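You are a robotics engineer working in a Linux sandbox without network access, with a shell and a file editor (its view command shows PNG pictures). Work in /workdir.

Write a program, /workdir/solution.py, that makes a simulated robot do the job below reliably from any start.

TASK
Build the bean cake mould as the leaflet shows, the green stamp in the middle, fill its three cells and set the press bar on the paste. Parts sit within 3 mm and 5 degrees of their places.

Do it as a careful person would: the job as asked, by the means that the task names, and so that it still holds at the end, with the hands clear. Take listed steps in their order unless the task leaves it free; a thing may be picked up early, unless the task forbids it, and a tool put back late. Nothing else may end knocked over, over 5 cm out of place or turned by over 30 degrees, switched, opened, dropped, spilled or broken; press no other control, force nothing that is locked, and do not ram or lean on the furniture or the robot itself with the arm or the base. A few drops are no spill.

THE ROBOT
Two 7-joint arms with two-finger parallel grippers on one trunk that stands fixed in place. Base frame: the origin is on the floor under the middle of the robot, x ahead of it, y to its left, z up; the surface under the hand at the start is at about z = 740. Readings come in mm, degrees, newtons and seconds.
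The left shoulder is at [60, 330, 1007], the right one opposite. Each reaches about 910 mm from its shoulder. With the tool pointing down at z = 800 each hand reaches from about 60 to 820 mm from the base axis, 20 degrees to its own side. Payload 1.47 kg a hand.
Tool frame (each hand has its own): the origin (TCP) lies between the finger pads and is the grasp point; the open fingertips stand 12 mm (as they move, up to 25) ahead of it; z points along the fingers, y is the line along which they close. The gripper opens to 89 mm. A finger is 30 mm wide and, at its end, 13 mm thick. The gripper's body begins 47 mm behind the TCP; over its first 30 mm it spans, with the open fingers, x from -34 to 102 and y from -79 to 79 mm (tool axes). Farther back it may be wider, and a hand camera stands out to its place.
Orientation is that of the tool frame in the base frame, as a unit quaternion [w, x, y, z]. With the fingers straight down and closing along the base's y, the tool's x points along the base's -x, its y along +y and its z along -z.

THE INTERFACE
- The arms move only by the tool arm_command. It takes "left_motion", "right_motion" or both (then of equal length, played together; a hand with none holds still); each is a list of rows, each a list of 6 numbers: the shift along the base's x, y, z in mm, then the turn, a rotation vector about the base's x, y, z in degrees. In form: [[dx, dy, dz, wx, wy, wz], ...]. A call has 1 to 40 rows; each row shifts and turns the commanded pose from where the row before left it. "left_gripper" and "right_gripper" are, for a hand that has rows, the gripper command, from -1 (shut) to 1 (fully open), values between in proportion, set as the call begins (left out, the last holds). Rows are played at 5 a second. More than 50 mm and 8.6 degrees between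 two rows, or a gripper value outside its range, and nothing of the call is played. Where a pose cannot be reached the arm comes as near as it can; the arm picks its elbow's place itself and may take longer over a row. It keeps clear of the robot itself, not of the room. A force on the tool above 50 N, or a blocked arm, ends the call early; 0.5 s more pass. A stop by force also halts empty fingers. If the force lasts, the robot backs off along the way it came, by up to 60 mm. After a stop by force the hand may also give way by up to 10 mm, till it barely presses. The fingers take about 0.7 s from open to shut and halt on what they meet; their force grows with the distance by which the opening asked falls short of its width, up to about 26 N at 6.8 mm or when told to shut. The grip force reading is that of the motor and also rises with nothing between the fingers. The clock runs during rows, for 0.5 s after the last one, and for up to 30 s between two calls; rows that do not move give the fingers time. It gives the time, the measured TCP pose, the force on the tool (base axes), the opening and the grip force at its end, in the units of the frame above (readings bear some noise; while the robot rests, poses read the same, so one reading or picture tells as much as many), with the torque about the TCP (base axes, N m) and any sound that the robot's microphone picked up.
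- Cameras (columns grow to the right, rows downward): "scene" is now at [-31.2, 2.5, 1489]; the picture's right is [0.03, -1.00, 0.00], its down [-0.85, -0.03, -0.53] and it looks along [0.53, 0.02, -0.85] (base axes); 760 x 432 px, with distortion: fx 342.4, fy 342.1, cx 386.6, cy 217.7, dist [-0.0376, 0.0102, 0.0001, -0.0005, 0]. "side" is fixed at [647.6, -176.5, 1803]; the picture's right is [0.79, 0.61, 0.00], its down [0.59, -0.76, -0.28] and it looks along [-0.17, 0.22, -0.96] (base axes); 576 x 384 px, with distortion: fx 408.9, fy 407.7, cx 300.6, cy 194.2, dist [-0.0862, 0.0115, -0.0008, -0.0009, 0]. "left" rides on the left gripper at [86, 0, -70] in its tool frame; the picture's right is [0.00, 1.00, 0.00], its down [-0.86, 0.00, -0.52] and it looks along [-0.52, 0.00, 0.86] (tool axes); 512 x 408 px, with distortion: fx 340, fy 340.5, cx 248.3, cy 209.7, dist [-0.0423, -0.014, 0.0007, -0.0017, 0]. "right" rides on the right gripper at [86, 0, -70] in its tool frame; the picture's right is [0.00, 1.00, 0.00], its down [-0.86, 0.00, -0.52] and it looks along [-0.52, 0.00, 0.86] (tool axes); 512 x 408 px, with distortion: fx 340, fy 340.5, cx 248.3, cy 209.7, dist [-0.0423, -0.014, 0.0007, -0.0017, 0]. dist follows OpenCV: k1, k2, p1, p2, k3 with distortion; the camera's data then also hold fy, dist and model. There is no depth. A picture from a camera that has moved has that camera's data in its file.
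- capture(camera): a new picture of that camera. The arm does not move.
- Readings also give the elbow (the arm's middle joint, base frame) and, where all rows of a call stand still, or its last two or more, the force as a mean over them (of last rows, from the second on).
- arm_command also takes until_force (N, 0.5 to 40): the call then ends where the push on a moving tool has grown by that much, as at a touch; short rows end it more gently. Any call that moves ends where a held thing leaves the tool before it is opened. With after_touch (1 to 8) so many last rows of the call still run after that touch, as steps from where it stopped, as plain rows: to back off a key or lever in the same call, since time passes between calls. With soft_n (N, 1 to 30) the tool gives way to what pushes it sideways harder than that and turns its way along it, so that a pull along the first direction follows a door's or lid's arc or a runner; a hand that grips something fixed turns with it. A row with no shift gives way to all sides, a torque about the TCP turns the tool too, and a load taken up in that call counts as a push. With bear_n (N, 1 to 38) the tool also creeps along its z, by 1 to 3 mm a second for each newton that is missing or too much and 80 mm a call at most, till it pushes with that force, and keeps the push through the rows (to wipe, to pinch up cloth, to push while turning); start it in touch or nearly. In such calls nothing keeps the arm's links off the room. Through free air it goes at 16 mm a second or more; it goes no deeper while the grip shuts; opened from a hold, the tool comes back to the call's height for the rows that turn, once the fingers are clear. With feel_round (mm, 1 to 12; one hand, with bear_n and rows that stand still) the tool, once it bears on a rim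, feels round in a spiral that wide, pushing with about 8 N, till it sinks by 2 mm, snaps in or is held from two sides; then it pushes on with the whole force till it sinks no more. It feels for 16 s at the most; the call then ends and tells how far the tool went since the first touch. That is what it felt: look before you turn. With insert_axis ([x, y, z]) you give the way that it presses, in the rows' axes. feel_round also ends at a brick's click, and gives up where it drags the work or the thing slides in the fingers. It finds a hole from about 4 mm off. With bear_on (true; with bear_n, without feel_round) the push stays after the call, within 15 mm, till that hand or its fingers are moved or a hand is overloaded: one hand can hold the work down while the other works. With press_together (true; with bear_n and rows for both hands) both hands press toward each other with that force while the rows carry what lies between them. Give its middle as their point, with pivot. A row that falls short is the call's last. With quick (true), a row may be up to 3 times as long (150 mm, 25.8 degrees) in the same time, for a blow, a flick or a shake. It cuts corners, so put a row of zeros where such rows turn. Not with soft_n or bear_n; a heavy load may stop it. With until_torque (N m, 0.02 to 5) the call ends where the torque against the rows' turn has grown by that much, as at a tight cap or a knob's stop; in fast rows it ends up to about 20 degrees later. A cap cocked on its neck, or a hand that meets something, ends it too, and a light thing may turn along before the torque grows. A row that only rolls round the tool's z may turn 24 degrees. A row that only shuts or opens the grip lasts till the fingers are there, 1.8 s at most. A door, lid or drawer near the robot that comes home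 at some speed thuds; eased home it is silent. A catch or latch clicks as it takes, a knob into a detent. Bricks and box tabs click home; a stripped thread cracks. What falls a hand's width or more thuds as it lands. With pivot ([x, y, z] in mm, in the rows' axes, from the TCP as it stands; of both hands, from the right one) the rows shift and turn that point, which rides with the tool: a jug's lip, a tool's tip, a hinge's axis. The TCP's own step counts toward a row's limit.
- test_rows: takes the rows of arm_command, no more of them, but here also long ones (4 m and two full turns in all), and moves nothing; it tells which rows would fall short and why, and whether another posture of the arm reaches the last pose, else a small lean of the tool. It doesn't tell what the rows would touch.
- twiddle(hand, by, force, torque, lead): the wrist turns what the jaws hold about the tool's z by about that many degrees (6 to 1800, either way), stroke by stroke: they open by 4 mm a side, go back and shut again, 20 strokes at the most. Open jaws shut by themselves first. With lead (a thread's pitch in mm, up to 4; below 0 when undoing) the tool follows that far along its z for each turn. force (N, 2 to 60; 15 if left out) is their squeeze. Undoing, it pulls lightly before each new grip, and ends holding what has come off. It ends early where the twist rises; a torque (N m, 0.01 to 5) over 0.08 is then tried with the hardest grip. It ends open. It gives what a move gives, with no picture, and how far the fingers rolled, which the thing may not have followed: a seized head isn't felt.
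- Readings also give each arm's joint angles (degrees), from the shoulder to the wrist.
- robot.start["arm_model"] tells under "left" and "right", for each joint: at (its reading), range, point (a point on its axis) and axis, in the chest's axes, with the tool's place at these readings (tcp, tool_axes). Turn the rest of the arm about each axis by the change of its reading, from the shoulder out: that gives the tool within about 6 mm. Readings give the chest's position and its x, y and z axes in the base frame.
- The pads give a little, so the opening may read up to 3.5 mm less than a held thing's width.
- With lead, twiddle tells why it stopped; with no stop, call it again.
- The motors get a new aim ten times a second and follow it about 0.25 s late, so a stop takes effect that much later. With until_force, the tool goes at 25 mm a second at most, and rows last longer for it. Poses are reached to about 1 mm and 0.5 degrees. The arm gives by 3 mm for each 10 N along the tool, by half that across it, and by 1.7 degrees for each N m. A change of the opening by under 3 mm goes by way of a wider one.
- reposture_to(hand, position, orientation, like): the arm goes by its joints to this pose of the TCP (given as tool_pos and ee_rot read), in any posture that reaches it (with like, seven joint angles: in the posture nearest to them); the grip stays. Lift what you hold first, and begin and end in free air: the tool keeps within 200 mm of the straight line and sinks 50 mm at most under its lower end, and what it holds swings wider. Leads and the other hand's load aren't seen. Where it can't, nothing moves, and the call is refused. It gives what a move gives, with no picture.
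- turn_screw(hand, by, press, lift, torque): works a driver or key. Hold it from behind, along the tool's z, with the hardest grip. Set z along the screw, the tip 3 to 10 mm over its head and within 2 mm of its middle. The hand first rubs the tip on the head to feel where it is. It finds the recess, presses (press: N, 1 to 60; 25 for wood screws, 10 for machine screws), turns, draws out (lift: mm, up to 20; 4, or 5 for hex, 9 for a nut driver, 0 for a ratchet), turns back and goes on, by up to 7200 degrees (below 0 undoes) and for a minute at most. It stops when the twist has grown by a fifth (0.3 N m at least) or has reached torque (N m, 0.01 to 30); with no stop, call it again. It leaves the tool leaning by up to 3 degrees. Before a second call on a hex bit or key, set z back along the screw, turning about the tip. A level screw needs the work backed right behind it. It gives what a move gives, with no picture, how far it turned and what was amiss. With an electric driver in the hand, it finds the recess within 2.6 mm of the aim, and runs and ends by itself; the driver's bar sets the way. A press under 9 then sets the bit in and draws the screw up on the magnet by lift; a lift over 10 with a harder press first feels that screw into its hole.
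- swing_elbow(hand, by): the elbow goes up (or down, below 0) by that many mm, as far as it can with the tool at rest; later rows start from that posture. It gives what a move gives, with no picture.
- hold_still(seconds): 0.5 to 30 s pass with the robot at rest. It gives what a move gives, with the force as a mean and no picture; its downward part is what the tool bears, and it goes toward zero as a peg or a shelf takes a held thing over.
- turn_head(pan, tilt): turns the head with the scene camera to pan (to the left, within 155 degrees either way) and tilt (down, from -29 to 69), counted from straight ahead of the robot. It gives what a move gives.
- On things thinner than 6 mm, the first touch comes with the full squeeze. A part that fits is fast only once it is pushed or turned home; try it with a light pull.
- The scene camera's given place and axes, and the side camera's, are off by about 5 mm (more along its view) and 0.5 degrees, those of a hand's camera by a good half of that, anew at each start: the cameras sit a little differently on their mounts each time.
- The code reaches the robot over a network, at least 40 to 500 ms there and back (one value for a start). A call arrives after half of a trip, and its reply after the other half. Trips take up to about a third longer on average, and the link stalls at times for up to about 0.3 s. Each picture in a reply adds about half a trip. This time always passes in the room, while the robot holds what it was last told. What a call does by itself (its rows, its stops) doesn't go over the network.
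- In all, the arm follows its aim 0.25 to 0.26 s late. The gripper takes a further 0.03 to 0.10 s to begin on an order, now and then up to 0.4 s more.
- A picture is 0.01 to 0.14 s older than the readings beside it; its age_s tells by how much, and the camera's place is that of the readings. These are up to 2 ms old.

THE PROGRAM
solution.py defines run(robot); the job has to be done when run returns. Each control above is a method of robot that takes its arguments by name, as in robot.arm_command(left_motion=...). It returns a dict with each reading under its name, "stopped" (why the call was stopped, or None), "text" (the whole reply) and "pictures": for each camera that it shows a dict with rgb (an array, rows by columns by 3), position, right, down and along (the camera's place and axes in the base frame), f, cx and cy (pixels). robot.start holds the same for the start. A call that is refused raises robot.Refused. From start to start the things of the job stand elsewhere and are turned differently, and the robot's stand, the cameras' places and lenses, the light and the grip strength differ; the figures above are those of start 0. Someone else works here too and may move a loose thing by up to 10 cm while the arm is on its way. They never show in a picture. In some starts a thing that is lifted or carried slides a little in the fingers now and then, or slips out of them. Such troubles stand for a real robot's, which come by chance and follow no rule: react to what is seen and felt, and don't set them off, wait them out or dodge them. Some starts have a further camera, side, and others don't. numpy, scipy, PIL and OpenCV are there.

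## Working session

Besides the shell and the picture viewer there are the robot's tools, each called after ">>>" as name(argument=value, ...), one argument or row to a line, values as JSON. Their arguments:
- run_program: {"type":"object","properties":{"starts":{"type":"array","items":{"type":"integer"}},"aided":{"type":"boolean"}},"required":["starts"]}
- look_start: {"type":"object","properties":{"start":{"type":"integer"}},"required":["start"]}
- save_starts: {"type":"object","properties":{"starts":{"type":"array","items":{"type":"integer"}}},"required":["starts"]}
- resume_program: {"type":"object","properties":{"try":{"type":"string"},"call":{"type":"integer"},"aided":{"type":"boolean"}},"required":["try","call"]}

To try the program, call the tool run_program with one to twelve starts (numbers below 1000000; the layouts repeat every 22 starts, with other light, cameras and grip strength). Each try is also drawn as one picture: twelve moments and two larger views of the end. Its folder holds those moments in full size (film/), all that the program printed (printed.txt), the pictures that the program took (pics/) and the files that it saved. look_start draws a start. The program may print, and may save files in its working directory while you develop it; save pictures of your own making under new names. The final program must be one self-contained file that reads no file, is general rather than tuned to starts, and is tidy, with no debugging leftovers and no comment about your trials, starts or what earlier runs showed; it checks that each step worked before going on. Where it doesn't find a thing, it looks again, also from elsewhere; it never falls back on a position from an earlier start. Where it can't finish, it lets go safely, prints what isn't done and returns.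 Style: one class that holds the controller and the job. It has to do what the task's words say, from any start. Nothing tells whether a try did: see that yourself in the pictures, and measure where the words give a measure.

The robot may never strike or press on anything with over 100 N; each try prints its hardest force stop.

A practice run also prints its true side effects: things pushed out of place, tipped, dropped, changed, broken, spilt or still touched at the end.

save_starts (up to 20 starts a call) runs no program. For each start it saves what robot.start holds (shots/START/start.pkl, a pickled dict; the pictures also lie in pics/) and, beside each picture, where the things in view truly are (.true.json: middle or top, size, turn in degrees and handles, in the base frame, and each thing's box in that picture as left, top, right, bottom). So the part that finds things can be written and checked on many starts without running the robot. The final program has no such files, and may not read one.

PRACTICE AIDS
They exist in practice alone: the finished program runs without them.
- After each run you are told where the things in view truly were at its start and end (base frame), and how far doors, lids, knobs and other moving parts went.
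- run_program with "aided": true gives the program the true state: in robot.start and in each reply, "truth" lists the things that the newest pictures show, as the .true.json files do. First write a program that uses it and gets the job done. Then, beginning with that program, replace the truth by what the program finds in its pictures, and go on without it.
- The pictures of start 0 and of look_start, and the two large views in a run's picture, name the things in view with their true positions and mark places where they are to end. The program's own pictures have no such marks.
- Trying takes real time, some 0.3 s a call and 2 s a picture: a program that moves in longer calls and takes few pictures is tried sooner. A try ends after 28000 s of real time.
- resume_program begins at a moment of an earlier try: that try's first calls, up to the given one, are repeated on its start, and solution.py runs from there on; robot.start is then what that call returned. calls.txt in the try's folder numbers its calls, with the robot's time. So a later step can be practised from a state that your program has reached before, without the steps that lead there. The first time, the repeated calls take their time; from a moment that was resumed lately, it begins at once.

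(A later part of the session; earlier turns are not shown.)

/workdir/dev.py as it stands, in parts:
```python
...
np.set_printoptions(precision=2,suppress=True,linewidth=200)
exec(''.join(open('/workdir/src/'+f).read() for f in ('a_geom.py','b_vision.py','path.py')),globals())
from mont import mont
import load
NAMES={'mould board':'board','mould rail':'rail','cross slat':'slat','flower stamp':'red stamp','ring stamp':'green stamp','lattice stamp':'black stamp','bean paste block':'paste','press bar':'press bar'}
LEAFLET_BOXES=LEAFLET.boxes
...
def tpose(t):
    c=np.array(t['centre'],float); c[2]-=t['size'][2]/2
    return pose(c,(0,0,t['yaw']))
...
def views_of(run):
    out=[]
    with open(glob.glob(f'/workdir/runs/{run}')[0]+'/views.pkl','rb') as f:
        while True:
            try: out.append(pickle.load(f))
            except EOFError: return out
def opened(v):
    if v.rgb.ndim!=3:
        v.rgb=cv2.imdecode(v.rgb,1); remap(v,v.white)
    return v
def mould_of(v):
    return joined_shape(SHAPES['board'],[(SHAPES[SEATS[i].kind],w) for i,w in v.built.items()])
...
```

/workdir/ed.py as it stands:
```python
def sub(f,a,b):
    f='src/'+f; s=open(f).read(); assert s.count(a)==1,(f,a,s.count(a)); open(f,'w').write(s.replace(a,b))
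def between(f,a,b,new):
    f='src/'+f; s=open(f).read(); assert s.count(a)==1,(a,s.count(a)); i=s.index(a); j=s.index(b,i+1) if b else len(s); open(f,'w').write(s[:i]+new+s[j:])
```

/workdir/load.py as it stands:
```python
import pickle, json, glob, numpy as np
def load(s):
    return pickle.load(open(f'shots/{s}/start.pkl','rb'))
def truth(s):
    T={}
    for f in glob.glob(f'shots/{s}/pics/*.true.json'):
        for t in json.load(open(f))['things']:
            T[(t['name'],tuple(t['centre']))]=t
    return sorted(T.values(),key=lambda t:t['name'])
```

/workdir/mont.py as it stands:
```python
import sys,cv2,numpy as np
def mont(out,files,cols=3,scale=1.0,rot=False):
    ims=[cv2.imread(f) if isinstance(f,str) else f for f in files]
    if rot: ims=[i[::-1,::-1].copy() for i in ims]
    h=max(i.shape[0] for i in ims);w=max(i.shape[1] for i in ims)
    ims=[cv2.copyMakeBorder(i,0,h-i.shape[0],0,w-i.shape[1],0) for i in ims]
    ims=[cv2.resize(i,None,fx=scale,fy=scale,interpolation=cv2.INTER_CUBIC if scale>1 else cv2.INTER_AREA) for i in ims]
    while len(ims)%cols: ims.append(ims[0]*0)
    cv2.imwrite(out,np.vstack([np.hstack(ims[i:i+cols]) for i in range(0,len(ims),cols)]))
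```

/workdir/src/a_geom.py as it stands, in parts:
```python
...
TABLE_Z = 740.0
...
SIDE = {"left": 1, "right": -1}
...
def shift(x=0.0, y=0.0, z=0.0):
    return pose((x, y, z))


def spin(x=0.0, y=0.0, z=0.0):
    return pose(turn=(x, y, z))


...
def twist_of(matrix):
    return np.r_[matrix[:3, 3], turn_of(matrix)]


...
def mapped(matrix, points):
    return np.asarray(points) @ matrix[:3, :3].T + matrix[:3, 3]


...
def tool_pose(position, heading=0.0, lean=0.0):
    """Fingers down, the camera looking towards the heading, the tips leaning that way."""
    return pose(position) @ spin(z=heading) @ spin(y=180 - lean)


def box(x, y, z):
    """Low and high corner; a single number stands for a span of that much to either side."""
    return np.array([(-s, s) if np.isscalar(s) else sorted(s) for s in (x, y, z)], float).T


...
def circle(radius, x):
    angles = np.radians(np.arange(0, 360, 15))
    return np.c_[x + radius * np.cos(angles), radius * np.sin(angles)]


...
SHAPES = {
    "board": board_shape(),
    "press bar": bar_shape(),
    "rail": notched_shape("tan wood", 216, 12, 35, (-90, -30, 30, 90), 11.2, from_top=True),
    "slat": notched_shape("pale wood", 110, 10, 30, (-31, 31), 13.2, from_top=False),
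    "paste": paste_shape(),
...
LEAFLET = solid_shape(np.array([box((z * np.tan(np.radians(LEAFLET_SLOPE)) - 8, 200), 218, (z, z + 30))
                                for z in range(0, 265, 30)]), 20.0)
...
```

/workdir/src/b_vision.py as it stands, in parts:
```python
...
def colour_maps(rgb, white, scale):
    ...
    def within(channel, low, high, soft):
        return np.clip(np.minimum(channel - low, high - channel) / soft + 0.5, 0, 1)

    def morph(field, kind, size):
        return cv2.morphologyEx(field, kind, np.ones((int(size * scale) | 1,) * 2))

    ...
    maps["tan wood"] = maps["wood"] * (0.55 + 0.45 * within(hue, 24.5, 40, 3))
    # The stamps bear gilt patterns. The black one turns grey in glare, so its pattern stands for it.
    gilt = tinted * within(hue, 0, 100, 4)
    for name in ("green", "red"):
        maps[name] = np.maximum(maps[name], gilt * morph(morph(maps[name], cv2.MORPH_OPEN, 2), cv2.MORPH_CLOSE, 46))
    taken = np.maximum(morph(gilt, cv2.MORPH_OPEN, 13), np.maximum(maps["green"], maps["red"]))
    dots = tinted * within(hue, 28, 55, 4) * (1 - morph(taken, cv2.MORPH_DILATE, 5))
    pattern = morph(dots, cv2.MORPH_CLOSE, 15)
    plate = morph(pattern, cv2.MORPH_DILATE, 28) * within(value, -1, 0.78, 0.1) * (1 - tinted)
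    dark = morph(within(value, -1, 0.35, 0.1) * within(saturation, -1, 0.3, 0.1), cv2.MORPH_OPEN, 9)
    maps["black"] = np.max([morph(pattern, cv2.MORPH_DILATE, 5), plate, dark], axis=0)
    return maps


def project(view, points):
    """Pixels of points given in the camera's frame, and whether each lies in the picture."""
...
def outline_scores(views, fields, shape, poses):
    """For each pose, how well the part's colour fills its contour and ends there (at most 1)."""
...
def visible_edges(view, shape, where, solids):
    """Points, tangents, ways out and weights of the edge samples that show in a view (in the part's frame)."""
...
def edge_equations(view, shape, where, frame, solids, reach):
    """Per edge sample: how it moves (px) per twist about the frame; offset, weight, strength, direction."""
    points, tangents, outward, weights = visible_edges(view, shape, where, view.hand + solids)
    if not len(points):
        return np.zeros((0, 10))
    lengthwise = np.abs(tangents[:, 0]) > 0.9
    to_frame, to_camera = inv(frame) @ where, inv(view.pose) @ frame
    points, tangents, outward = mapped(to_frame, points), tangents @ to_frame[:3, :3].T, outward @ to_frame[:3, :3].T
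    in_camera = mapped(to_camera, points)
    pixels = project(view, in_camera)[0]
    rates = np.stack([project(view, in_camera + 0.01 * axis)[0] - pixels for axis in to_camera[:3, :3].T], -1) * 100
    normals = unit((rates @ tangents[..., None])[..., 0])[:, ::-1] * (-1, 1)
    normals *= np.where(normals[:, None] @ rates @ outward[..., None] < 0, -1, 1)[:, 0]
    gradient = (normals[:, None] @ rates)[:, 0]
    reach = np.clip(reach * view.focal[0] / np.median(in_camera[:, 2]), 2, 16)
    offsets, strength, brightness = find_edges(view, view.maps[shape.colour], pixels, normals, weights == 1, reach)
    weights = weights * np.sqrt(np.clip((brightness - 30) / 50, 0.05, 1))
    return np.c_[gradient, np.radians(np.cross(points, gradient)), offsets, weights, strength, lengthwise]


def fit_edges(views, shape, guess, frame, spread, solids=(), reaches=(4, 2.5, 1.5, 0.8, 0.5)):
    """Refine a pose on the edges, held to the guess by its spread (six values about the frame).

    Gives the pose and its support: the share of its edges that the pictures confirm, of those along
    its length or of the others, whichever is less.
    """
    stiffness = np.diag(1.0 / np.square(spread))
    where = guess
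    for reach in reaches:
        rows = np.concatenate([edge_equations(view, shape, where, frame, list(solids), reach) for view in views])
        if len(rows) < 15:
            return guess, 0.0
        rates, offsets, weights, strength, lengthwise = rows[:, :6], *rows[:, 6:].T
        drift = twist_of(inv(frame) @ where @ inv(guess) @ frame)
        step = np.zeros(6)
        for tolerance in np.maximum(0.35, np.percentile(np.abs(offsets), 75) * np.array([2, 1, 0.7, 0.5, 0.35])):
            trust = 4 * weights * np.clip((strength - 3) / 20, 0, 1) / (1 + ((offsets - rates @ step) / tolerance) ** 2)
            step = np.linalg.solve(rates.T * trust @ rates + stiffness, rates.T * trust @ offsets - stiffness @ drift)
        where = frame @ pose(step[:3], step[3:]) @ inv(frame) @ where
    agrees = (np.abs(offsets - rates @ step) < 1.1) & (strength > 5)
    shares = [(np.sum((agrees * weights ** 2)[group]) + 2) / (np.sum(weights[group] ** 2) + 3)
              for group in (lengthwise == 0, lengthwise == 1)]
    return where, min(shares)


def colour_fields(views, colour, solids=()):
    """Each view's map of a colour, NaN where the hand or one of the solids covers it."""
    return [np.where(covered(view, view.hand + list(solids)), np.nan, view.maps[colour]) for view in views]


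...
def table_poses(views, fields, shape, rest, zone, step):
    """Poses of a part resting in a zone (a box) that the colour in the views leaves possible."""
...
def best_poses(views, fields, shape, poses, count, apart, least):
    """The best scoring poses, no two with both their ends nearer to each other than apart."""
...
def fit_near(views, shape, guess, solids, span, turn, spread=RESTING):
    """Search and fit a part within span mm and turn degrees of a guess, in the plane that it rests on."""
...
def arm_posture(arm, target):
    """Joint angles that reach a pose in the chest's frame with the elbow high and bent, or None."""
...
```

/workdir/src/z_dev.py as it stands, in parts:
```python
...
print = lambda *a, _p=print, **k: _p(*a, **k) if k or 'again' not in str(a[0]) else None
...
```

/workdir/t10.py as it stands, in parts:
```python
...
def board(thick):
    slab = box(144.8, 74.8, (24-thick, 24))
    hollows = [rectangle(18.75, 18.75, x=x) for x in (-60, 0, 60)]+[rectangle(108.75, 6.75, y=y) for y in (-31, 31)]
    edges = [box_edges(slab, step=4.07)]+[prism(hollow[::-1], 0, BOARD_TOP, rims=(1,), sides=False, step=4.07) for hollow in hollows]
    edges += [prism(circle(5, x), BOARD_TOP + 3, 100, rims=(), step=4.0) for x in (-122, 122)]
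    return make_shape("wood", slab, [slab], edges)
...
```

```bash
cd /workdir && cat ff.py ff2.py; cat t12.py; python3 sm.py '015*'
```

```text
from off import *
d='runs/004_start8/';cal=np.load('calib8.npy')
C0=T([86.2,0,-69.2],Rot.from_matrix(np.array([[0,1,0],[-.8563,0,-.5165],[-.5165,0,.8563]]).T).as_matrix())
def tip(o): return 12+np.sqrt(55**2-(o/2-9)**2)-42.04
def boxes(o):
    t=tip(o);B=[]
    for s in(1,-1):
        for x,y0,y1,z0,z1 in[(15,0,6.5,-42,0),(9,6.5,13,-42,-2),(16,0,30,-75,-36)]:
            B.append(bx(-x,x,*sorted((s*(o/2+y0),s*(o/2+y1))),t+z0,t+z1))
    return np.array(B)
def wire(im,v,M,B,z):
    for lo,hi in B:
        c=np.array(list(itertools.product(*zip(lo,hi))))
        for i in range(8):
            for b in(1,2,4):
                if not i&b:
                    Q=ap(M,np.linspace(c[i],c[i|b],8));Q=Q[(abs(Q[:,:2])<Q[:,2:]).all(1)]
                    if len(Q)>1: cv2.polylines(im,[((v.proj(Q)+.5)*z).astype(int)],False,(0,255,0),1)
out=[]
for i in(0,2,3):
    v=V(d+f'own{i}.pkl');im=cv2.resize((255*(v.im[:,:,::-1]/255)**.55).astype(np.uint8),None,fx=3,fy=3,interpolation=cv2.INTER_CUBIC)
    wire(im,v,inv(C0@X6(cal[4:10])),boxes(v.r['right_opening']),3);x=[340,240,200][(0,2,3).index(i)]*3;out.append(im[690:,x:x+510][::-1,::-1])
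for n in('02','04','13'):
    v=V(d+f'grip{n}.pkl');im=cv2.resize((255*(v.im[:,:,::-1]/255)**.55).astype(np.uint8),None,fx=3,fy=3,interpolation=cv2.INTER_CUBIC)
    q=v.r['right_ee_rot'];W=T(v.r['right_tool_pos'],Rot.from_quat([*q[1:],q[0]]).as_matrix())
    wire(im,v,inv(v.M@X6(cal[10:16]))@W,list(boxes(v.r['right_opening']))+[bx(-34,34,-52,52,-130,-47),bx(-9,9,-79,79,-85,-40),bx(72,102,-15,15,-95,-60)],3);out.append(im[360:894,330:840][::-1,::-1])
mont('pics/a.png',out,3)
from off import *
import io,contextlib
from load import load
d='runs/004_start8/';cal=np.load('calib8.npy')
C0=T([86.2,0,-69.2],Rot.from_matrix(np.array([[0,1,0],[-.8563,0,-.5165],[-.5165,0,.8563]]).T).as_matrix())
def tip(o): return 12+np.sqrt(55**2-(o/2-9)**2)-42.04
def model(p):
    w,y1,zt,rw,y0,rz,bw,y2,bz,yi=p
    return np.array([bx(-w,w,y0,y1,-38,zt),bx(-rw,rw,yi,y0,-38,rz),bx(-bw,bw,y1,y2,-36,bz)]),np.zeros(3),[]
def place(v,o,s,E): 
    M=inv(C0@E)@T([0,s*o/2,tip(o)]); return M@np.diag([s,s,1,1])
vs=[V(d+f'own{i}.pkl') for i in range(4)]
for v in vs:v.dark*=0
vv=[v for v in vs for s in(1,-1)]
p0=[15,7,0,14,2,-1,9,14.5,-9,0]
def fn(x): return model(x[:10]),[place(v,v.r['right_opening'],s,X6(cal[4:10]+x[10:16])) for v in vs for s in(1,-1)]
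x,obs,r=fit(vv,fn,p0+[0]*6,rngs=(6,4,3,2,2),prior=np.r_[np.full(10,.1),1,1,1,5,5,5],step=1.5,silonly=True);print(x)
m=model(x[:10]);Es=[]
for s in range(22):
    st=load(s)
    for h in('left','right'):
        pickle.dump((st['pictures'][h],st),open('/tmp/t.pkl','wb'));v=V('/tmp/t.pkl');v.dark*=0
        with contextlib.redirect_stdout(io.StringIO()):
            y,o,rr=fit([v,v],lambda y:(m,[place(v,st[h+'_opening'],s,X6(y)) for s in(1,-1)]),np.zeros(6),rngs=(20,14,8,4,2,2),prior=np.r_[.05,.05,.05,3,3,3],step=1.5,silonly=True)
        Es.append([*y,np.median(abs(np.concatenate(rr))),st[h+'_opening']])
        if s in(0,8):print(s,h,np.array(Es[-1]))
Es=np.array(Es);print(np.median(Es,0),Es.std(0),abs(Es).max(0));print(Es[:,6])
from dev import *
rng=np.random.default_rng(0)
def metrics(v,shape,w,solids):
    rows=edge_equations(v,shape,w,w,solids,0.5)
    if len(rows)<15: return [0]*5
    off,wt,st,lw=rows[:,6:].T; out=[]
    for tol,th,soft in ((1.1,5,0),(1.5,5,0),(1.1,7,0),(1.5,8,0),(1.5,12,0)):
        a=(abs(off)<tol)*(np.clip((st-th)/soft,0,1) if soft else st>th); k=wt**2
        for g in (lw==0,lw==1): k[g]/=k[g].sum()+8
        g=[(np.sum((a*wt**2)[g])+2)/(np.sum((wt**2)[g])+3) for g in (lw==0,lw==1)]
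        out.append(min(g))
    return out
res={}
for run in sys.argv[1:]:
    V=views_of(run)
    for i,v in enumerate(V):
        if v.caller!='measure' or i%2 or i+1>=len(V) or V[i+1].caller not in('measure','check_seat'): continue
        opened(v); n=V[i+1]; sh=SHAPES[v.job['kind']]; m=mould_of(v); w=v.tool@n.job['held']; w,_=fit_edges([v],sh,w,v.tool,(3,.5,3,.1,3,.3),[(n.board,m.boxes,-.5)],(1.5,.8,.5))
        held=[(w,sh.boxes,1.0)]
        b,_=fit_edges([v],m,shift(z=-.8)@n.board,n.board,(1,1,1,.05,.05,.3),held,(1.5,.8,.5))
        a=rng.uniform(0,6.28) if rng.random()<.5 else rng.integers(4)*np.pi/2; d=rng.uniform(8,40)
        g=b@shift(d*np.cos(a),d*np.sin(a)); bad,_=fit_edges([v],m,g,g,(1,1,.3,.05,.05,.3),held,(3,1.5,.8,.5,.5))
        res.setdefault('board',[]).append([metrics(v,m,b,held),metrics(v,m,bad,held),run,i])
        mo=[(b,m.boxes,-.5)]
        g=w@shift(0,0,0); g=v.tool@shift(rng.choice([-1,1])*rng.uniform(6,12),0,rng.uniform(0,8))@inv(v.tool)@w
        bad,_=fit_edges([v],sh,g,v.tool,(3,.5,3,.1,3,.3),mo,(2.5,1.5,.8,.5))
        if norm((bad-w)[:3,3])>3: res.setdefault(v.job['kind'][-5:],[]).append([metrics(v,sh,w,mo),metrics(v,sh,bad,mo),run,i])
        v.rgb=v.maps=None
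for k,r in res.items():
    t=np.array([x[0] for x in r]); f=np.array([x[1] for x in r])
    print(k,len(r)); print('  true p2,p10',np.percentile(t,2,0),np.percentile(t,10,0)); print('  false p90,98',np.percentile(f,90,0),np.percentile(f,98,0))

    print('  worst',[(x[2][4:],x[3],float(round(x[0][0],2))) for x in sorted(r,key=lambda x:x[0][2])[:3]])015_start23 g redRv22: SLIDE(v26 -0,5,-0) ok; b railLv40: SLIDE(v44 1,3,-2) ok; r s s s s pasteRv88: <SETBACK it is no longer there #277 v90 last 718 -305 -1 board -336 -183> <FOUND #291 v93 698 -385 16 yaw 47 tilt 0 true 698 -385 17 yaw -42 tilt 0> p pasteRv101: SLIDE(v105 -0,5,0) ok; p p 

015_start24 greenRv15: <SETBACK it slipped out #73 v19 last 488 -112 90 board 0 0> <FOUND #85 v22 489 -140 36 yaw -90 tilt 0 true 489 -140 34 yaw -180 tilt 0> g r blackRv40: <SETBACK it was not carried over #146 v43 last 487 -169 126 board -57 1> <FOUND #157 v46 484 -192 36 yaw 87 tilt 1 true 484 -192 34 yaw -93 tilt 0> blackRv46/l6: sup0.6@v54 ok; railLv55: SLIDE(v59 0,7,-0) ok; railLv63: <SETBACK it was not lifted #218 v67 last 656 162 128 board 281 -166> <FOUND #232 v70 707 162 17 yaw 174 tilt 0 true 708 161 17 yaw 174 tilt 0> r slatLv78/l24: <SETBACK it is no longer there #261 v80 last 445 154 -0 board 268 45> <FOUND #273 v83 444 154 15 yaw 83 tilt 0 true 445 154 15 yaw 83 tilt 0> s s s s p pasteRv124: <SETBACK it was not lifted #404 v127 last 661 -475 93 board -358 -182> <FOUND #418 v130 662 -472 16 yaw -74 tilt 0 true 662 -473 17 yaw -165 tilt 0> pasteRv130: SLIDE(v134 -1,5,2) ok; p p 

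015_start26 g r blackRv30: bsup0.36@v38 ok; r r slatLv56/l24: <SETBACK it is not seen in its seat #202 v65 last 558 118 26 board 89 1> <FOUND #214 v68 558 119 41 yaw -6 tilt 1 true 558 119 41 yaw 175 tilt 0> ok; slatLv68/l24: SLIDE(v72 2,1,-2) <SETBACK it is not seen in its seat #238 v77 last 542 -60 26 board -90 0> <FOUND #250 v80 541 -60 41 yaw -5 tilt 1 true 541 -60 41 yaw 175 tilt 0> ok; s s p p pasteRv114: SLIDE(v119 -0,4,1) ok; p 

015_start27 g r blackRv31: <#117 arm_command: heard: thud> <SETBACK it was not lifted #117 v35 last 546 -284 127 board -259 -93> <FOUND #128 v38 none true 544 -347 14 yaw 175 tilt 174> <SEARCH #128 v38 black stamp> <UNFINISHED> 

015_start28 missing ['black stamp'] leaflet 842 89 740 0 0 -3 g redRv22/l6: <SETBACK it is not seen in its seat #106 v32 last 578 153 22 board 60 -0> <FOUND #118 v35 578 152 31 yaw 102 tilt 2 true 578 152 29 yaw 102 tilt 0> ok; <SEARCH #118 v35 black stamp> blackRv41/l6: <SETBACK it is no longer there #145 v43 last 514 -208 0 board -280 133> <FOUND #157 v46 515 -260 9 yaw 75 tilt 1 true 516 -259 8 yaw 75 tilt 0> blackRv46/l6: SLIDE(v52 1,5,-3) ok; r r slatLv71/l24: <SETBACK it is no longer there #233 v72 last 615 290 -0 board 187 -63> <FOUND #245 v75 614 290 15 yaw 19 tilt 0 true 615 290 15 yaw 19 tilt 0> s s s s pasteRv110: SLIDE(v114 2,0,-2) ok; pasteRv118: SLIDE(v122 2,10,-2) ok; pasteRv126/l23: SLIDE(v131 -7,8,-6) SLIDE(v133 3,-0,-5) c15 <NOT SEATED #431 v134 3.8 -0.8 0.1 0.0 -0.0 -0.1> p pressRv142/l20/c6: <SETBACK it is no longer there #467 v144 last 755 -8 -0 board -132 -142> <FOUND #481 v147 755 -8 18 yaw 88 tilt 0 true 755 -8 25 yaw -92 tilt 0> p 

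015_start29 missing ['black stamp'] leaflet 733 -107 740 0 0 3 g r <SEARCH #106 v32 black stamp> <UNFINISHED> 
```

```bash
cd /workdir && export OMP_NUM_THREADS=1 && cat > t13.py <<'E'
from dev import *
ims=[]
for run in ('015_start28','015_start29'):
    V=views_of(run)
    print([(i,v.camera,v.caller) for i,v in enumerate(V[:16])])
    T=[t for v in V[:16] for t in (v.truth or []) if 'lattice' in t['name']][0]
    print(T)
    w=tpose(T)
    for i in (13,14,12):
        v=opened(V[i])
        px,ins=project(v,mapped(inv(v.pose),[np.array(T['centre'])]))
        print(i,px,ins)
        if ins[0]:
            x,y=px[0].astype(int); 
            pad=lambda a:cv2.copyMakeBorder(a,60,60,60,60,cv2.BORDER_CONSTANT)[y:y+120,x:x+120]
            a=pad(v.rgb.astype(np.uint8)[:,:,::-1].copy()); b=pad(cv2.cvtColor((v.maps['black']*255).astype(np.uint8),cv2.COLOR_GRAY2BGR))
            ims+=[cv2.resize(a,None,fx=2.5,fy=2.5),cv2.resize(b,None,fx=2.5,fy=2.5)]
    vs=[opened(V[i]) for i in (13,14,12,5)]
    f=colour_fields(vs,'black')
    print('score true',outline_scores(vs,f,SHAPES['black stamp'],w[None]),[outline_scores([a],[b],SHAPES['black stamp'],w[None]) for a,b in zip(vs,f)])
    print('fit',fit_near(vs,SHAPES['black stamp'],w,[],4,6)[1],[fit_near([a],SHAPES['black stamp'],w,[],4,6)[1] for a in vs])
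mont('pics/m.png',ims,4)
E
python3 t13.py; grep -A3 SEARCH runs/015_start29/log.txt
```

```text
[(0, 'scene', 'find_board'), (1, 'left', 'look_from'), (2, 'left', 'look_from'), (3, 'left', 'look_from'), (4, 'left', 'look_from'), (5, 'left', 'look_from'), (6, 'left', 'look_from'), (7, 'left', 'look_from'), (8, 'right', 'look_from'), (9, 'right', 'look_from'), (10, 'right', 'look_from'), (11, 'right', 'look_from'), (12, 'right', 'look_from'), (13, 'right', 'look_from'), (14, 'right', 'look_from'), (15, 'right', 'take')]
{'name': 'lattice stamp', 'centre': [514.0, -208.0, 748.0], 'size': [47.0, 47.0, 16.0], 'yaw': 74.0, 'tilt': 0, 'foot_top_z': [740.0, 755.0]}
13 [[236.44 130.51]] [ True]
14 [[73.18  4.94]] [ True]
12 [[-47.98 -52.46]] [False]
score true [0.72] [array([0.67]), array([0.84]), array([0.]), array([0.])]
fit 0.9823677998380606 [np.float64(0.9809523809523809), np.float64(0.9321721798060575), 0.0, 0.0]
[(0, 'scene', 'find_board'), (1, 'left', 'look_from'), (2, 'left', 'look_from'), (3, 'left', 'look_from'), (4, 'left', 'look_from'), (5, 'left', 'look_from'), (6, 'left', 'look_from'), (7, 'left', 'look_from'), (8, 'right', 'look_from'), (9, 'right', 'look_from'), (10, 'right', 'look_from'), (11, 'right', 'look_from'), (12, 'right', 'look_from'), (13, 'right', 'look_from'), (14, 'right', 'look_from'), (15, 'right', 'take')]
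{'name': 'lattice stamp', 'centre': [397.0, -250.0, 748.0], 'size': [47.0, 47.0, 16.0], 'yaw': -59.0, 'tilt': 0, 'foot_top_z': [740.0, 755.0]}
13 [[305.51  67.77]] [ True]
14 [[ 109.45 -120.56]] [False]
12 [[  48.92 -157.02]] [False]
score true [0.46] [array([0.46]), array([0.]), array([0.]), array([0.])]
fit 0.9809523809523809 [np.float64(0.9809523809523809), 0.0, 0.0, 0.0]
 SEARCH #106 v32 black stamp
 searched #118 v35 [('black stamp', '350 102 760 -2 88 -2')]
UNFINISHED
```

View /workdir/pics/m.png

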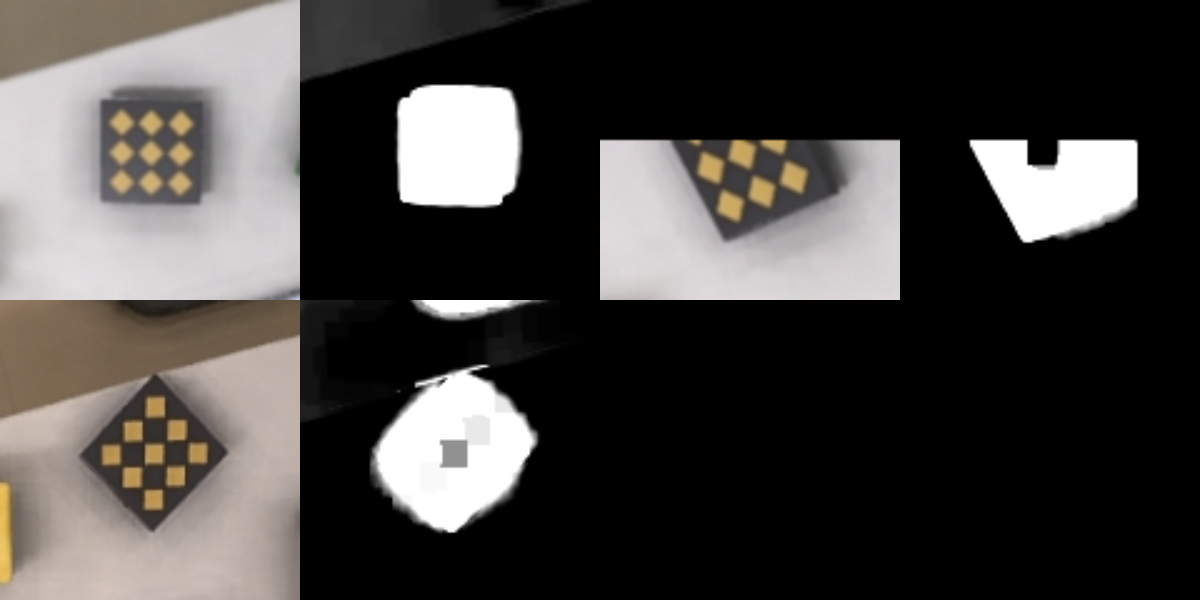

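```bash
cd /workdir && export OMP_NUM_THREADS=1 && cat > t13.py <<'E'
from dev import *
ims=[]
for run in ('015_start28','015_start29'):
    V=views_of(run)
    T=[t for v in V[:16] for t in (v.truth or []) if 'lattice' in t['name']][0]
    w=tpose(T); b=V[15].board
    vs=[opened(V[i]) for i in (13,14,5,12)]
    solids=[(b,SHAPES['board'].boxes,.5),(V[15].leaflet,LEAFLET.boxes,-20)]+[(p,SHAPES[k].boxes,.5) for k,p in V[15].loose]
    sh=SHAPES['black stamp']
    f=colour_fields(vs,'black',solids)
    zone=box((-200,380),(20,-560),0)+(*b[:2,3],TABLE_Z)
    poses=table_poses(vs,f,sh,np.eye(4),zone,5.0); print(len(poses), (norm(poses[:,:2,3]-w[:2,3],axis=1)<8).sum())
    for g in best_poses(vs,f,sh,poses,10,22,0.4):
        wh,su=fit_near(vs,sh,g,solids,4,6)
        print(twist_of(g)[[0,1,5]],outline_scores(vs,f,sh,g[None]),su,outline_scores(vs,f,sh,wh[None]))
    for v,ff in zip(vs[:2],f):
        ims+=[v.rgb.astype(np.uint8)[:,:,::-1].copy(),cv2.cvtColor((np.nan_to_num(ff,nan=.3)*255).astype(np.uint8),cv2.COLOR_GRAY2BGR)]
mont('pics/m.png',[cv2.resize(i,None,fx=.6,fy=.6) for i in ims],4)
E
python3 t13.py
```

```text
774 57
[ 509.92 -199.81   75.  ] [0.59] 0.6561528035576812 [0.54]
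1053 96
[ 395.14 -241.82   37.5 ] [0.61] 0.6401242105432899 [0.52]
[ 405.14 -261.82    0.  ] [0.4] 0.5487408032009246 [0.39]
```

View /workdir/pics/m.png

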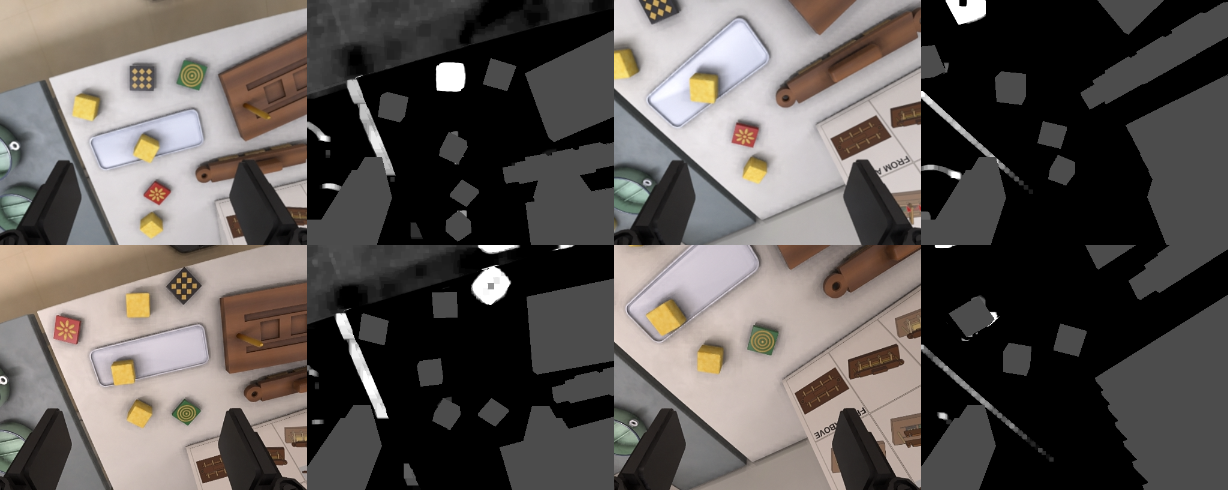

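```bash
cd /workdir && export OMP_NUM_THREADS=1 && cat > t14.py <<'E'
from dev import *
ims=[]
def truth_near(V,i,kind,p):
    T=[t for v in V[max(0,i-1):i+4] for t in (v.truth or []) if NAMES.get(t['name'])==kind]
    return min(T,key=lambda t:norm(np.array(t['centre'])-mapped(p,SHAPES[kind].middle)))
for run,i in (('015_start26',65),('015_start26',77),('015_start28',32),('015_start24',80),('015_start28',72),('015_start28',144)):
    V=views_of(run); v=opened(V[i]); k=v.job['kind']; sh=SHAPES[k]
    p=v.job['pose'] if v.caller=='take' else v.board@v.job['seat']
    m=mould_of(v); solids=[(v.board,m.boxes,.5)]
    rows=edge_equations(v,sh,p,p,solids,0.8)
    w,s=fit_edges([v],sh,p,p,(2,2,.1,.1,.1,2),solids,(2.5,1.5,.8,.5))
    rows=edge_equations(v,sh,w,w,solids,0.5)
    off,wt,st,lw=rows[:,6:].T; a=(abs(off)<1.1)&(st>5)
    print(run,i,k,v.caller,twist_of(inv(p)@w),round(s,2),[(int((lw==g).sum()),round((a*wt**2)[lw==g].sum(),1),round((wt**2)[lw==g].sum(),1)) for g in (0,1)])
    im=cv2.resize(v.rgb.astype(np.uint8)[:,:,::-1],None,fx=2,fy=2)
    pts=visible_edges(v,sh,w,v.hand+solids)[0]; px=(project(v,mapped(inv(v.pose)@w,pts))[0]+.5)*2
    for q,ok in zip(px,a): cv2.circle(im,tuple(q.astype(int)),1,(0,255,0) if ok else (255,0,255),-1)
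    c=np.clip(px.mean(0).astype(int),(200,200),(824,616))
    ims.append(im[c[1]-200:c[1]+200,c[0]-200:c[0]+200][::-1,::-1] if k!='press bar' else cv2.resize(im,(400,320))[::-1,::-1])
mont('pics/m.png',ims,3)
E
python3 t14.py
```

```text
015_start26 65 slat check_seat [ 0.1  -0.37 -0.03  0.    0.02  0.34] 0.91 [(8, np.float64(8.0), np.float64(8.0)), (94, np.float64(94.0), np.float64(94.0))]
015_start26 77 slat check_seat [-0.42  0.07 -0.03  0.   -0.01  0.04] 0.64 [(8, np.float64(5.0), np.float64(8.0)), (90, np.float64(90.0), np.float64(90.0))]
015_start28 32 red stamp check_seat [-0.44  0.18 -0.08  0.01 -0.01  0.82] 0.74 [(72, np.float64(43.8), np.float64(50.1)), (44, np.float64(33.0), np.float64(44.0))]
015_start24 80 slat take [ 0.29  0.13 -0.02 -0.   -0.    0.08] 0.55 [(8, np.float64(4.0), np.float64(8.0)), (108, np.float64(108.0), np.float64(108.0))]
015_start28 72 slat take [-0.46 -0.05 -0.02  0.    0.    0.14] 0.55 [(8, np.float64(4.0), np.float64(8.0)), (108, np.float64(108.0), np.float64(108.0))]
015_start28 144 press bar take [-0.13 -0.54 -0.15  0.06  0.11 -0.03] 0.62 [(18, np.float64(10.0), np.float64(18.0)), (121, np.float64(121.0), np.float64(121.0))]
```

View /workdir/pics/m.png

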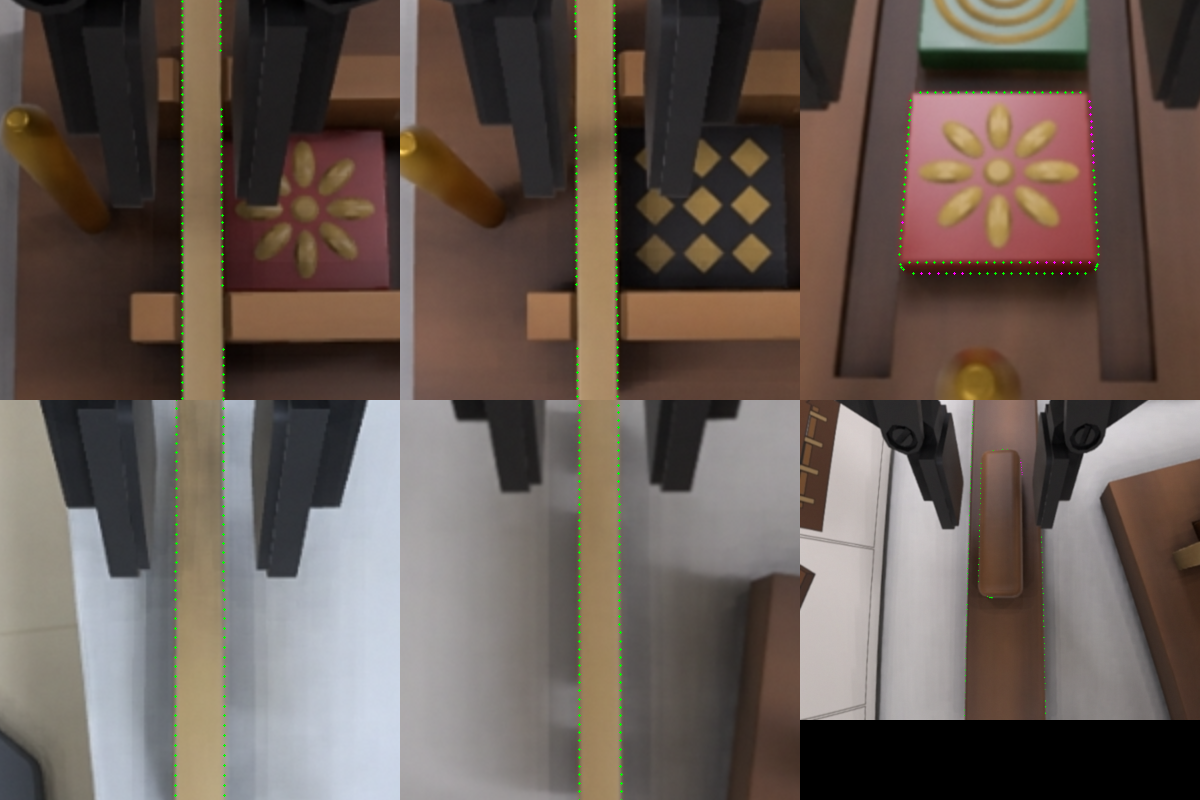

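```bash
cd /workdir && export OMP_NUM_THREADS=1 && cp -r src src_bak2 && cat > e.py <<'E'
from ed import *
sub('b_vision.py','''    plate = morph(pattern, cv2.MORPH_DILATE, 28) * within(value, -1, 0.78, 0.1) * (1 - tinted)
''','''    between = pattern * (1 - morph(tinted, cv2.MORPH_DILATE, 2))
    level, share = (cv2.blur(field, (int(50 * scale),) * 2) for field in (value * between, between))
    plate = morph(pattern, cv2.MORPH_DILATE, 28) * within(value - level / (share + 1e-5), -1, 0.13, 0.1) * (1 - tinted)
''')
sub('b_vision.py','''    agrees = (np.abs(offsets - rates @ step) < 1.1) & (strength > 5)
''','''    agrees = (np.abs(offsets - rates @ step) < np.maximum(1.1, 0.6 * norm(rates[:, :3], axis=1))) & (strength > 5)
''')
sub('b_vision.py','''    reach = np.clip(reach * view.focal[0] / np.median(in_camera[:, 2]), 2, 16)
''','''    reach = np.clip(max(reach, 0.7) * view.focal[0] / np.median(in_camera[:, 2]), 2, 16)
''')
E
python3 e.py; python3 t13.py; cp pics/m.png pics/m2.png; python3 t14.py; cat > t15.py <<'E'
from dev import *
V=views_of('015_start27'); ims=[]
for i in (36,37,38):
    v=opened(V[i]); T=[t for t in v.truth if 'lattice' in t['name']][0]
    px,ins=project(v,mapped(inv(v.pose),[np.array(T['centre'])])); x,y=px[0].astype(int)
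    pad=lambda a:cv2.copyMakeBorder(a,80,80,80,80,cv2.BORDER_CONSTANT)[y:y+160,x:x+160]
    ims+=[cv2.resize(pad(v.rgb.astype(np.uint8)[:,:,::-1].copy()),None,fx=2.5,fy=2.5)]
    ims+=[cv2.resize(pad(cv2.cvtColor((v.maps['black']*255).astype(np.uint8),cv2.COLOR_GRAY2BGR)),None,fx=2.5,fy=2.5)]
mont('pics/m.png',ims[::2]+ims[1::2],3)
E
python3 t15.py
```

```text
652 51
[ 509.92 -204.81   75.  ] [0.77] 0.9823678020954537 [0.85]
714 79
[ 400.14 -251.82   30.  ] [0.73] 0.9809523809523809 [1.]
015_start26 65 slat check_seat [ 0.1  -0.37 -0.03  0.    0.02  0.34] 0.91 [(8, np.float64(8.0), np.float64(8.0)), (94, np.float64(94.0), np.float64(94.0))]
015_start26 77 slat check_seat [-0.42  0.07 -0.03  0.   -0.01  0.04] 0.82 [(8, np.float64(5.0), np.float64(8.0)), (90, np.float64(90.0), np.float64(90.0))]
015_start28 32 red stamp check_seat [-0.44  0.18 -0.08  0.01 -0.01  0.82] 0.74 [(72, np.float64(43.8), np.float64(50.1)), (44, np.float64(33.0), np.float64(44.0))]
015_start24 80 slat take [ 0.29  0.13 -0.02 -0.   -0.    0.08] 0.55 [(8, np.float64(4.0), np.float64(8.0)), (108, np.float64(108.0), np.float64(108.0))]
015_start28 72 slat take [-0.46 -0.05 -0.02  0.    0.    0.14] 0.55 [(8, np.float64(4.0), np.float64(8.0)), (108, np.float64(108.0), np.float64(108.0))]
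015_start28 144 press bar take [-0.13 -0.54 -0.15  0.06  0.11 -0.03] 0.67 [(18, np.float64(10.0), np.float64(18.0)), (121, np.float64(121.0), np.float64(121.0))]
```

View /workdir/pics/m.png

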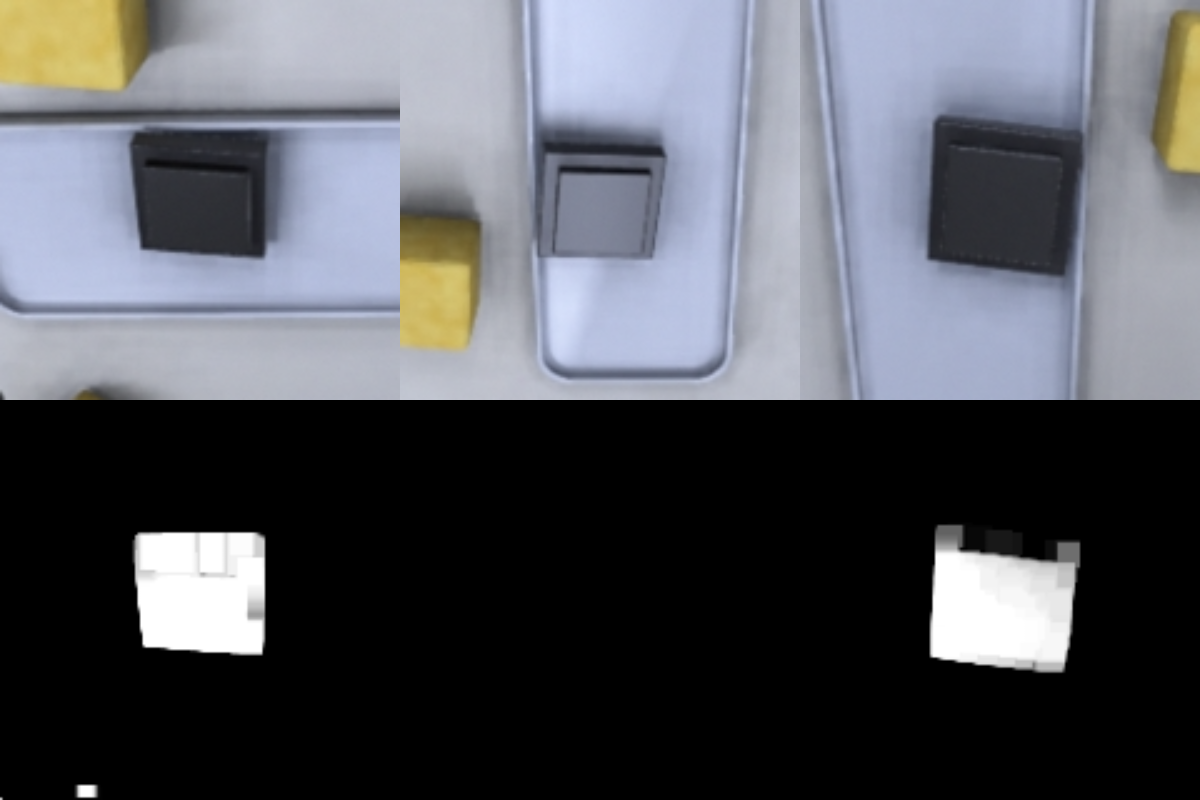

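```bash
cd /workdir && export OMP_NUM_THREADS=1 && sed -i "s/^    ims.append(im\[c.*/    ims.append(im[:,330:700][::-1,::-1])/; s/for run,i in ((.015_start26.,65),/for run,i in (/; s/,(.015_start28.,32)//; s/,(.015_start28.,144)//" t14.py && python3 t14.py
```

```text
015_start26 77 slat check_seat [-0.42  0.07 -0.03  0.   -0.01  0.04] 0.82 [(8, np.float64(5.0), np.float64(8.0)), (90, np.float64(90.0), np.float64(90.0))]
015_start24 80 slat take [ 0.29  0.13 -0.02 -0.   -0.    0.08] 0.55 [(8, np.float64(4.0), np.float64(8.0)), (108, np.float64(108.0), np.float64(108.0))]
015_start28 72 slat take [-0.46 -0.05 -0.02  0.    0.    0.14] 0.55 [(8, np.float64(4.0), np.float64(8.0)), (108, np.float64(108.0), np.float64(108.0))]
```

View /workdir/pics/m.png

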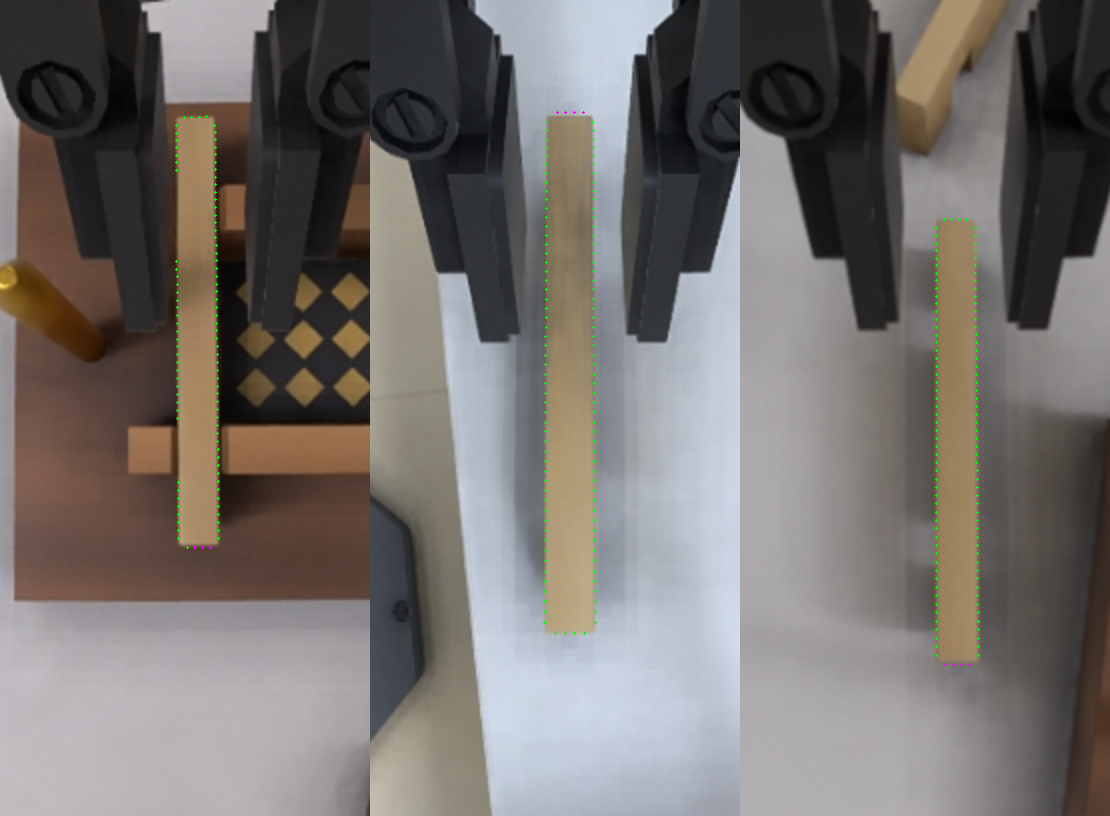

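```bash
cd /workdir && export OMP_NUM_THREADS=1 && cat load.py && cat > t16.py <<'E'
from dev import *
st=load.load(0); ch=shift(*st['chest position'])
print(st['arm_model']['left']['range'])
for hand,s in SIDE.items():
  for P in ((400,0,1000),(500,0,950),(330,0,950)):
    for lean in (45,70,90,110):
        o=[]
        for roll in range(0,360,45):
            t=tool_pose(P,-90*s,lean)@spin(z=roll)
            a=arm_posture(st['arm_model'][hand],inv(ch)@t)
            o.append('-' if a is None else str(int(a[6])))
            if a is not None: A=a
        print(hand,P,lean,' '.join(o),A.round(0))
E
python3 t16.py
```

```text
import pickle, json, glob, numpy as np
def load(s):
    return pickle.load(open(f'shots/{s}/start.pkl','rb'))
def truth(s):
    T={}
    for f in glob.glob(f'shots/{s}/pics/*.true.json'):
        for t in json.load(open(f))['things']:
            T[(t['name'],tuple(t['centre']))]=t
    return sorted(T.values(),key=lambda t:t['name'])
[[-175.0, 175.0], [-116.0, 118.0], [-175.0, 175.0], [-3.0, 181.0], [-175.0, 175.0], [-95.0, 178.0], [-175.0, 175.0]]
left (400, 0, 1000) 45 83 38 -6 -51 -96 -141 -167 142 [ 85. -23. -49. 140.  36.  33. 143.]
left (400, 0, 1000) 70 51 6 -38 -83 -128 -167 - - [ 100.  -35.  -68.  145.   69.   30. -167.]
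left (400, 0, 1000) 90 33 -11 -56 -101 -146 - - - [  23.   -0.   -7.  146.  103.   81. -146.]
left (400, 0, 1000) 110 20 -23 -68 -113 -158 - - - [  23.   16.  -10.  144.  111.  106. -159.]
left (500, 0, 950) 45 73 28 -16 - -106 -151 - 118 [ 25.   7.  -0. 121.  60.  48. 119.]
left (500, 0, 950) 70 46 1 -43 -88 -133 - - 91 [ 18.  12.  -2. 125.  88.  64.  91.]
left (500, 0, 950) 90 32 -12 -57 -102 -147 - - 77 [ 12.  22.  -0. 125. 100.  84.  77.]
left (500, 0, 950) 110 23 -21 -66 -111 -156 -167 - 68 [  8.  35.   3. 122. 106. 103.  68.]
left (330, 0, 950) 45 79 34 -10 -55 -100 -145 -167 -167 [ 106.  -50.  -72.  156.  -31.   18. -167.]
left (330, 0, 950) 70 41 -3 -48 -93 -138 -167 - - [ 109.  -62.  -72.  160.   58.    1. -167.]
left (330, 0, 950) 90 22 -22 -67 -112 -157 - - - [  32.   -2.  -12.  158.  107.   82. -157.]
left (330, 0, 950) 110 8 -36 -81 -126 -167 - - - [  56.   25.  -39.  154.  117.  121. -167.]
right (400, 0, 1000) 45 83 142 -167 -141 -96 -51 -6 38 [ 34. -14.  -3. 137.  57.  45.  39.]
right (400, 0, 1000) 70 51 - - -167 -128 -83 -38 6 [ 27. -10.  -4. 143.  89.  60.   6.]
right (400, 0, 1000) 90 33 - - - -146 -101 -56 -11 [ 21.  -0.  -5. 146. 103.  81. -11.]
right (400, 0, 1000) 110 20 - - - -158 -113 -68 -23 [ 18.  15.  -5. 144. 110. 105. -24.]
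right (500, 0, 950) 45 73 118 - -151 -106 - -16 28 [ 25.   7.  -0. 121.  60.  48.  29.]
right (500, 0, 950) 70 46 91 - - -133 -88 -43 1 [ 19.  12.  -2. 125.  88.  65.   1.]
right (500, 0, 950) 90 32 77 - - -147 -102 -57 -12 [ 14.  22.  -2. 125. 100.  84. -13.]
right (500, 0, 950) 110 23 68 - -167 -156 -111 -66 -21 [ 11.  35.  -1. 122. 108. 105. -22.]
right (330, 0, 950) 45 79 -167 -167 -145 -100 -55 -10 34 [ 45. -21.  -4. 151.  65.  35.  35.]
right (330, 0, 950) 70 41 - - -167 -138 -93 -48 -3 [ 36. -16.  -7. 156.  98.  55.  -3.]
right (330, 0, 950) 90 22 - - - -157 -112 -67 -22 [ 27.  -2.  -8. 158. 107.  82. -22.]
right (330, 0, 950) 110 8 - - - -167 -126 -81 -36 [ 24.  20.  -8. 153. 109. 110. -37.]
```

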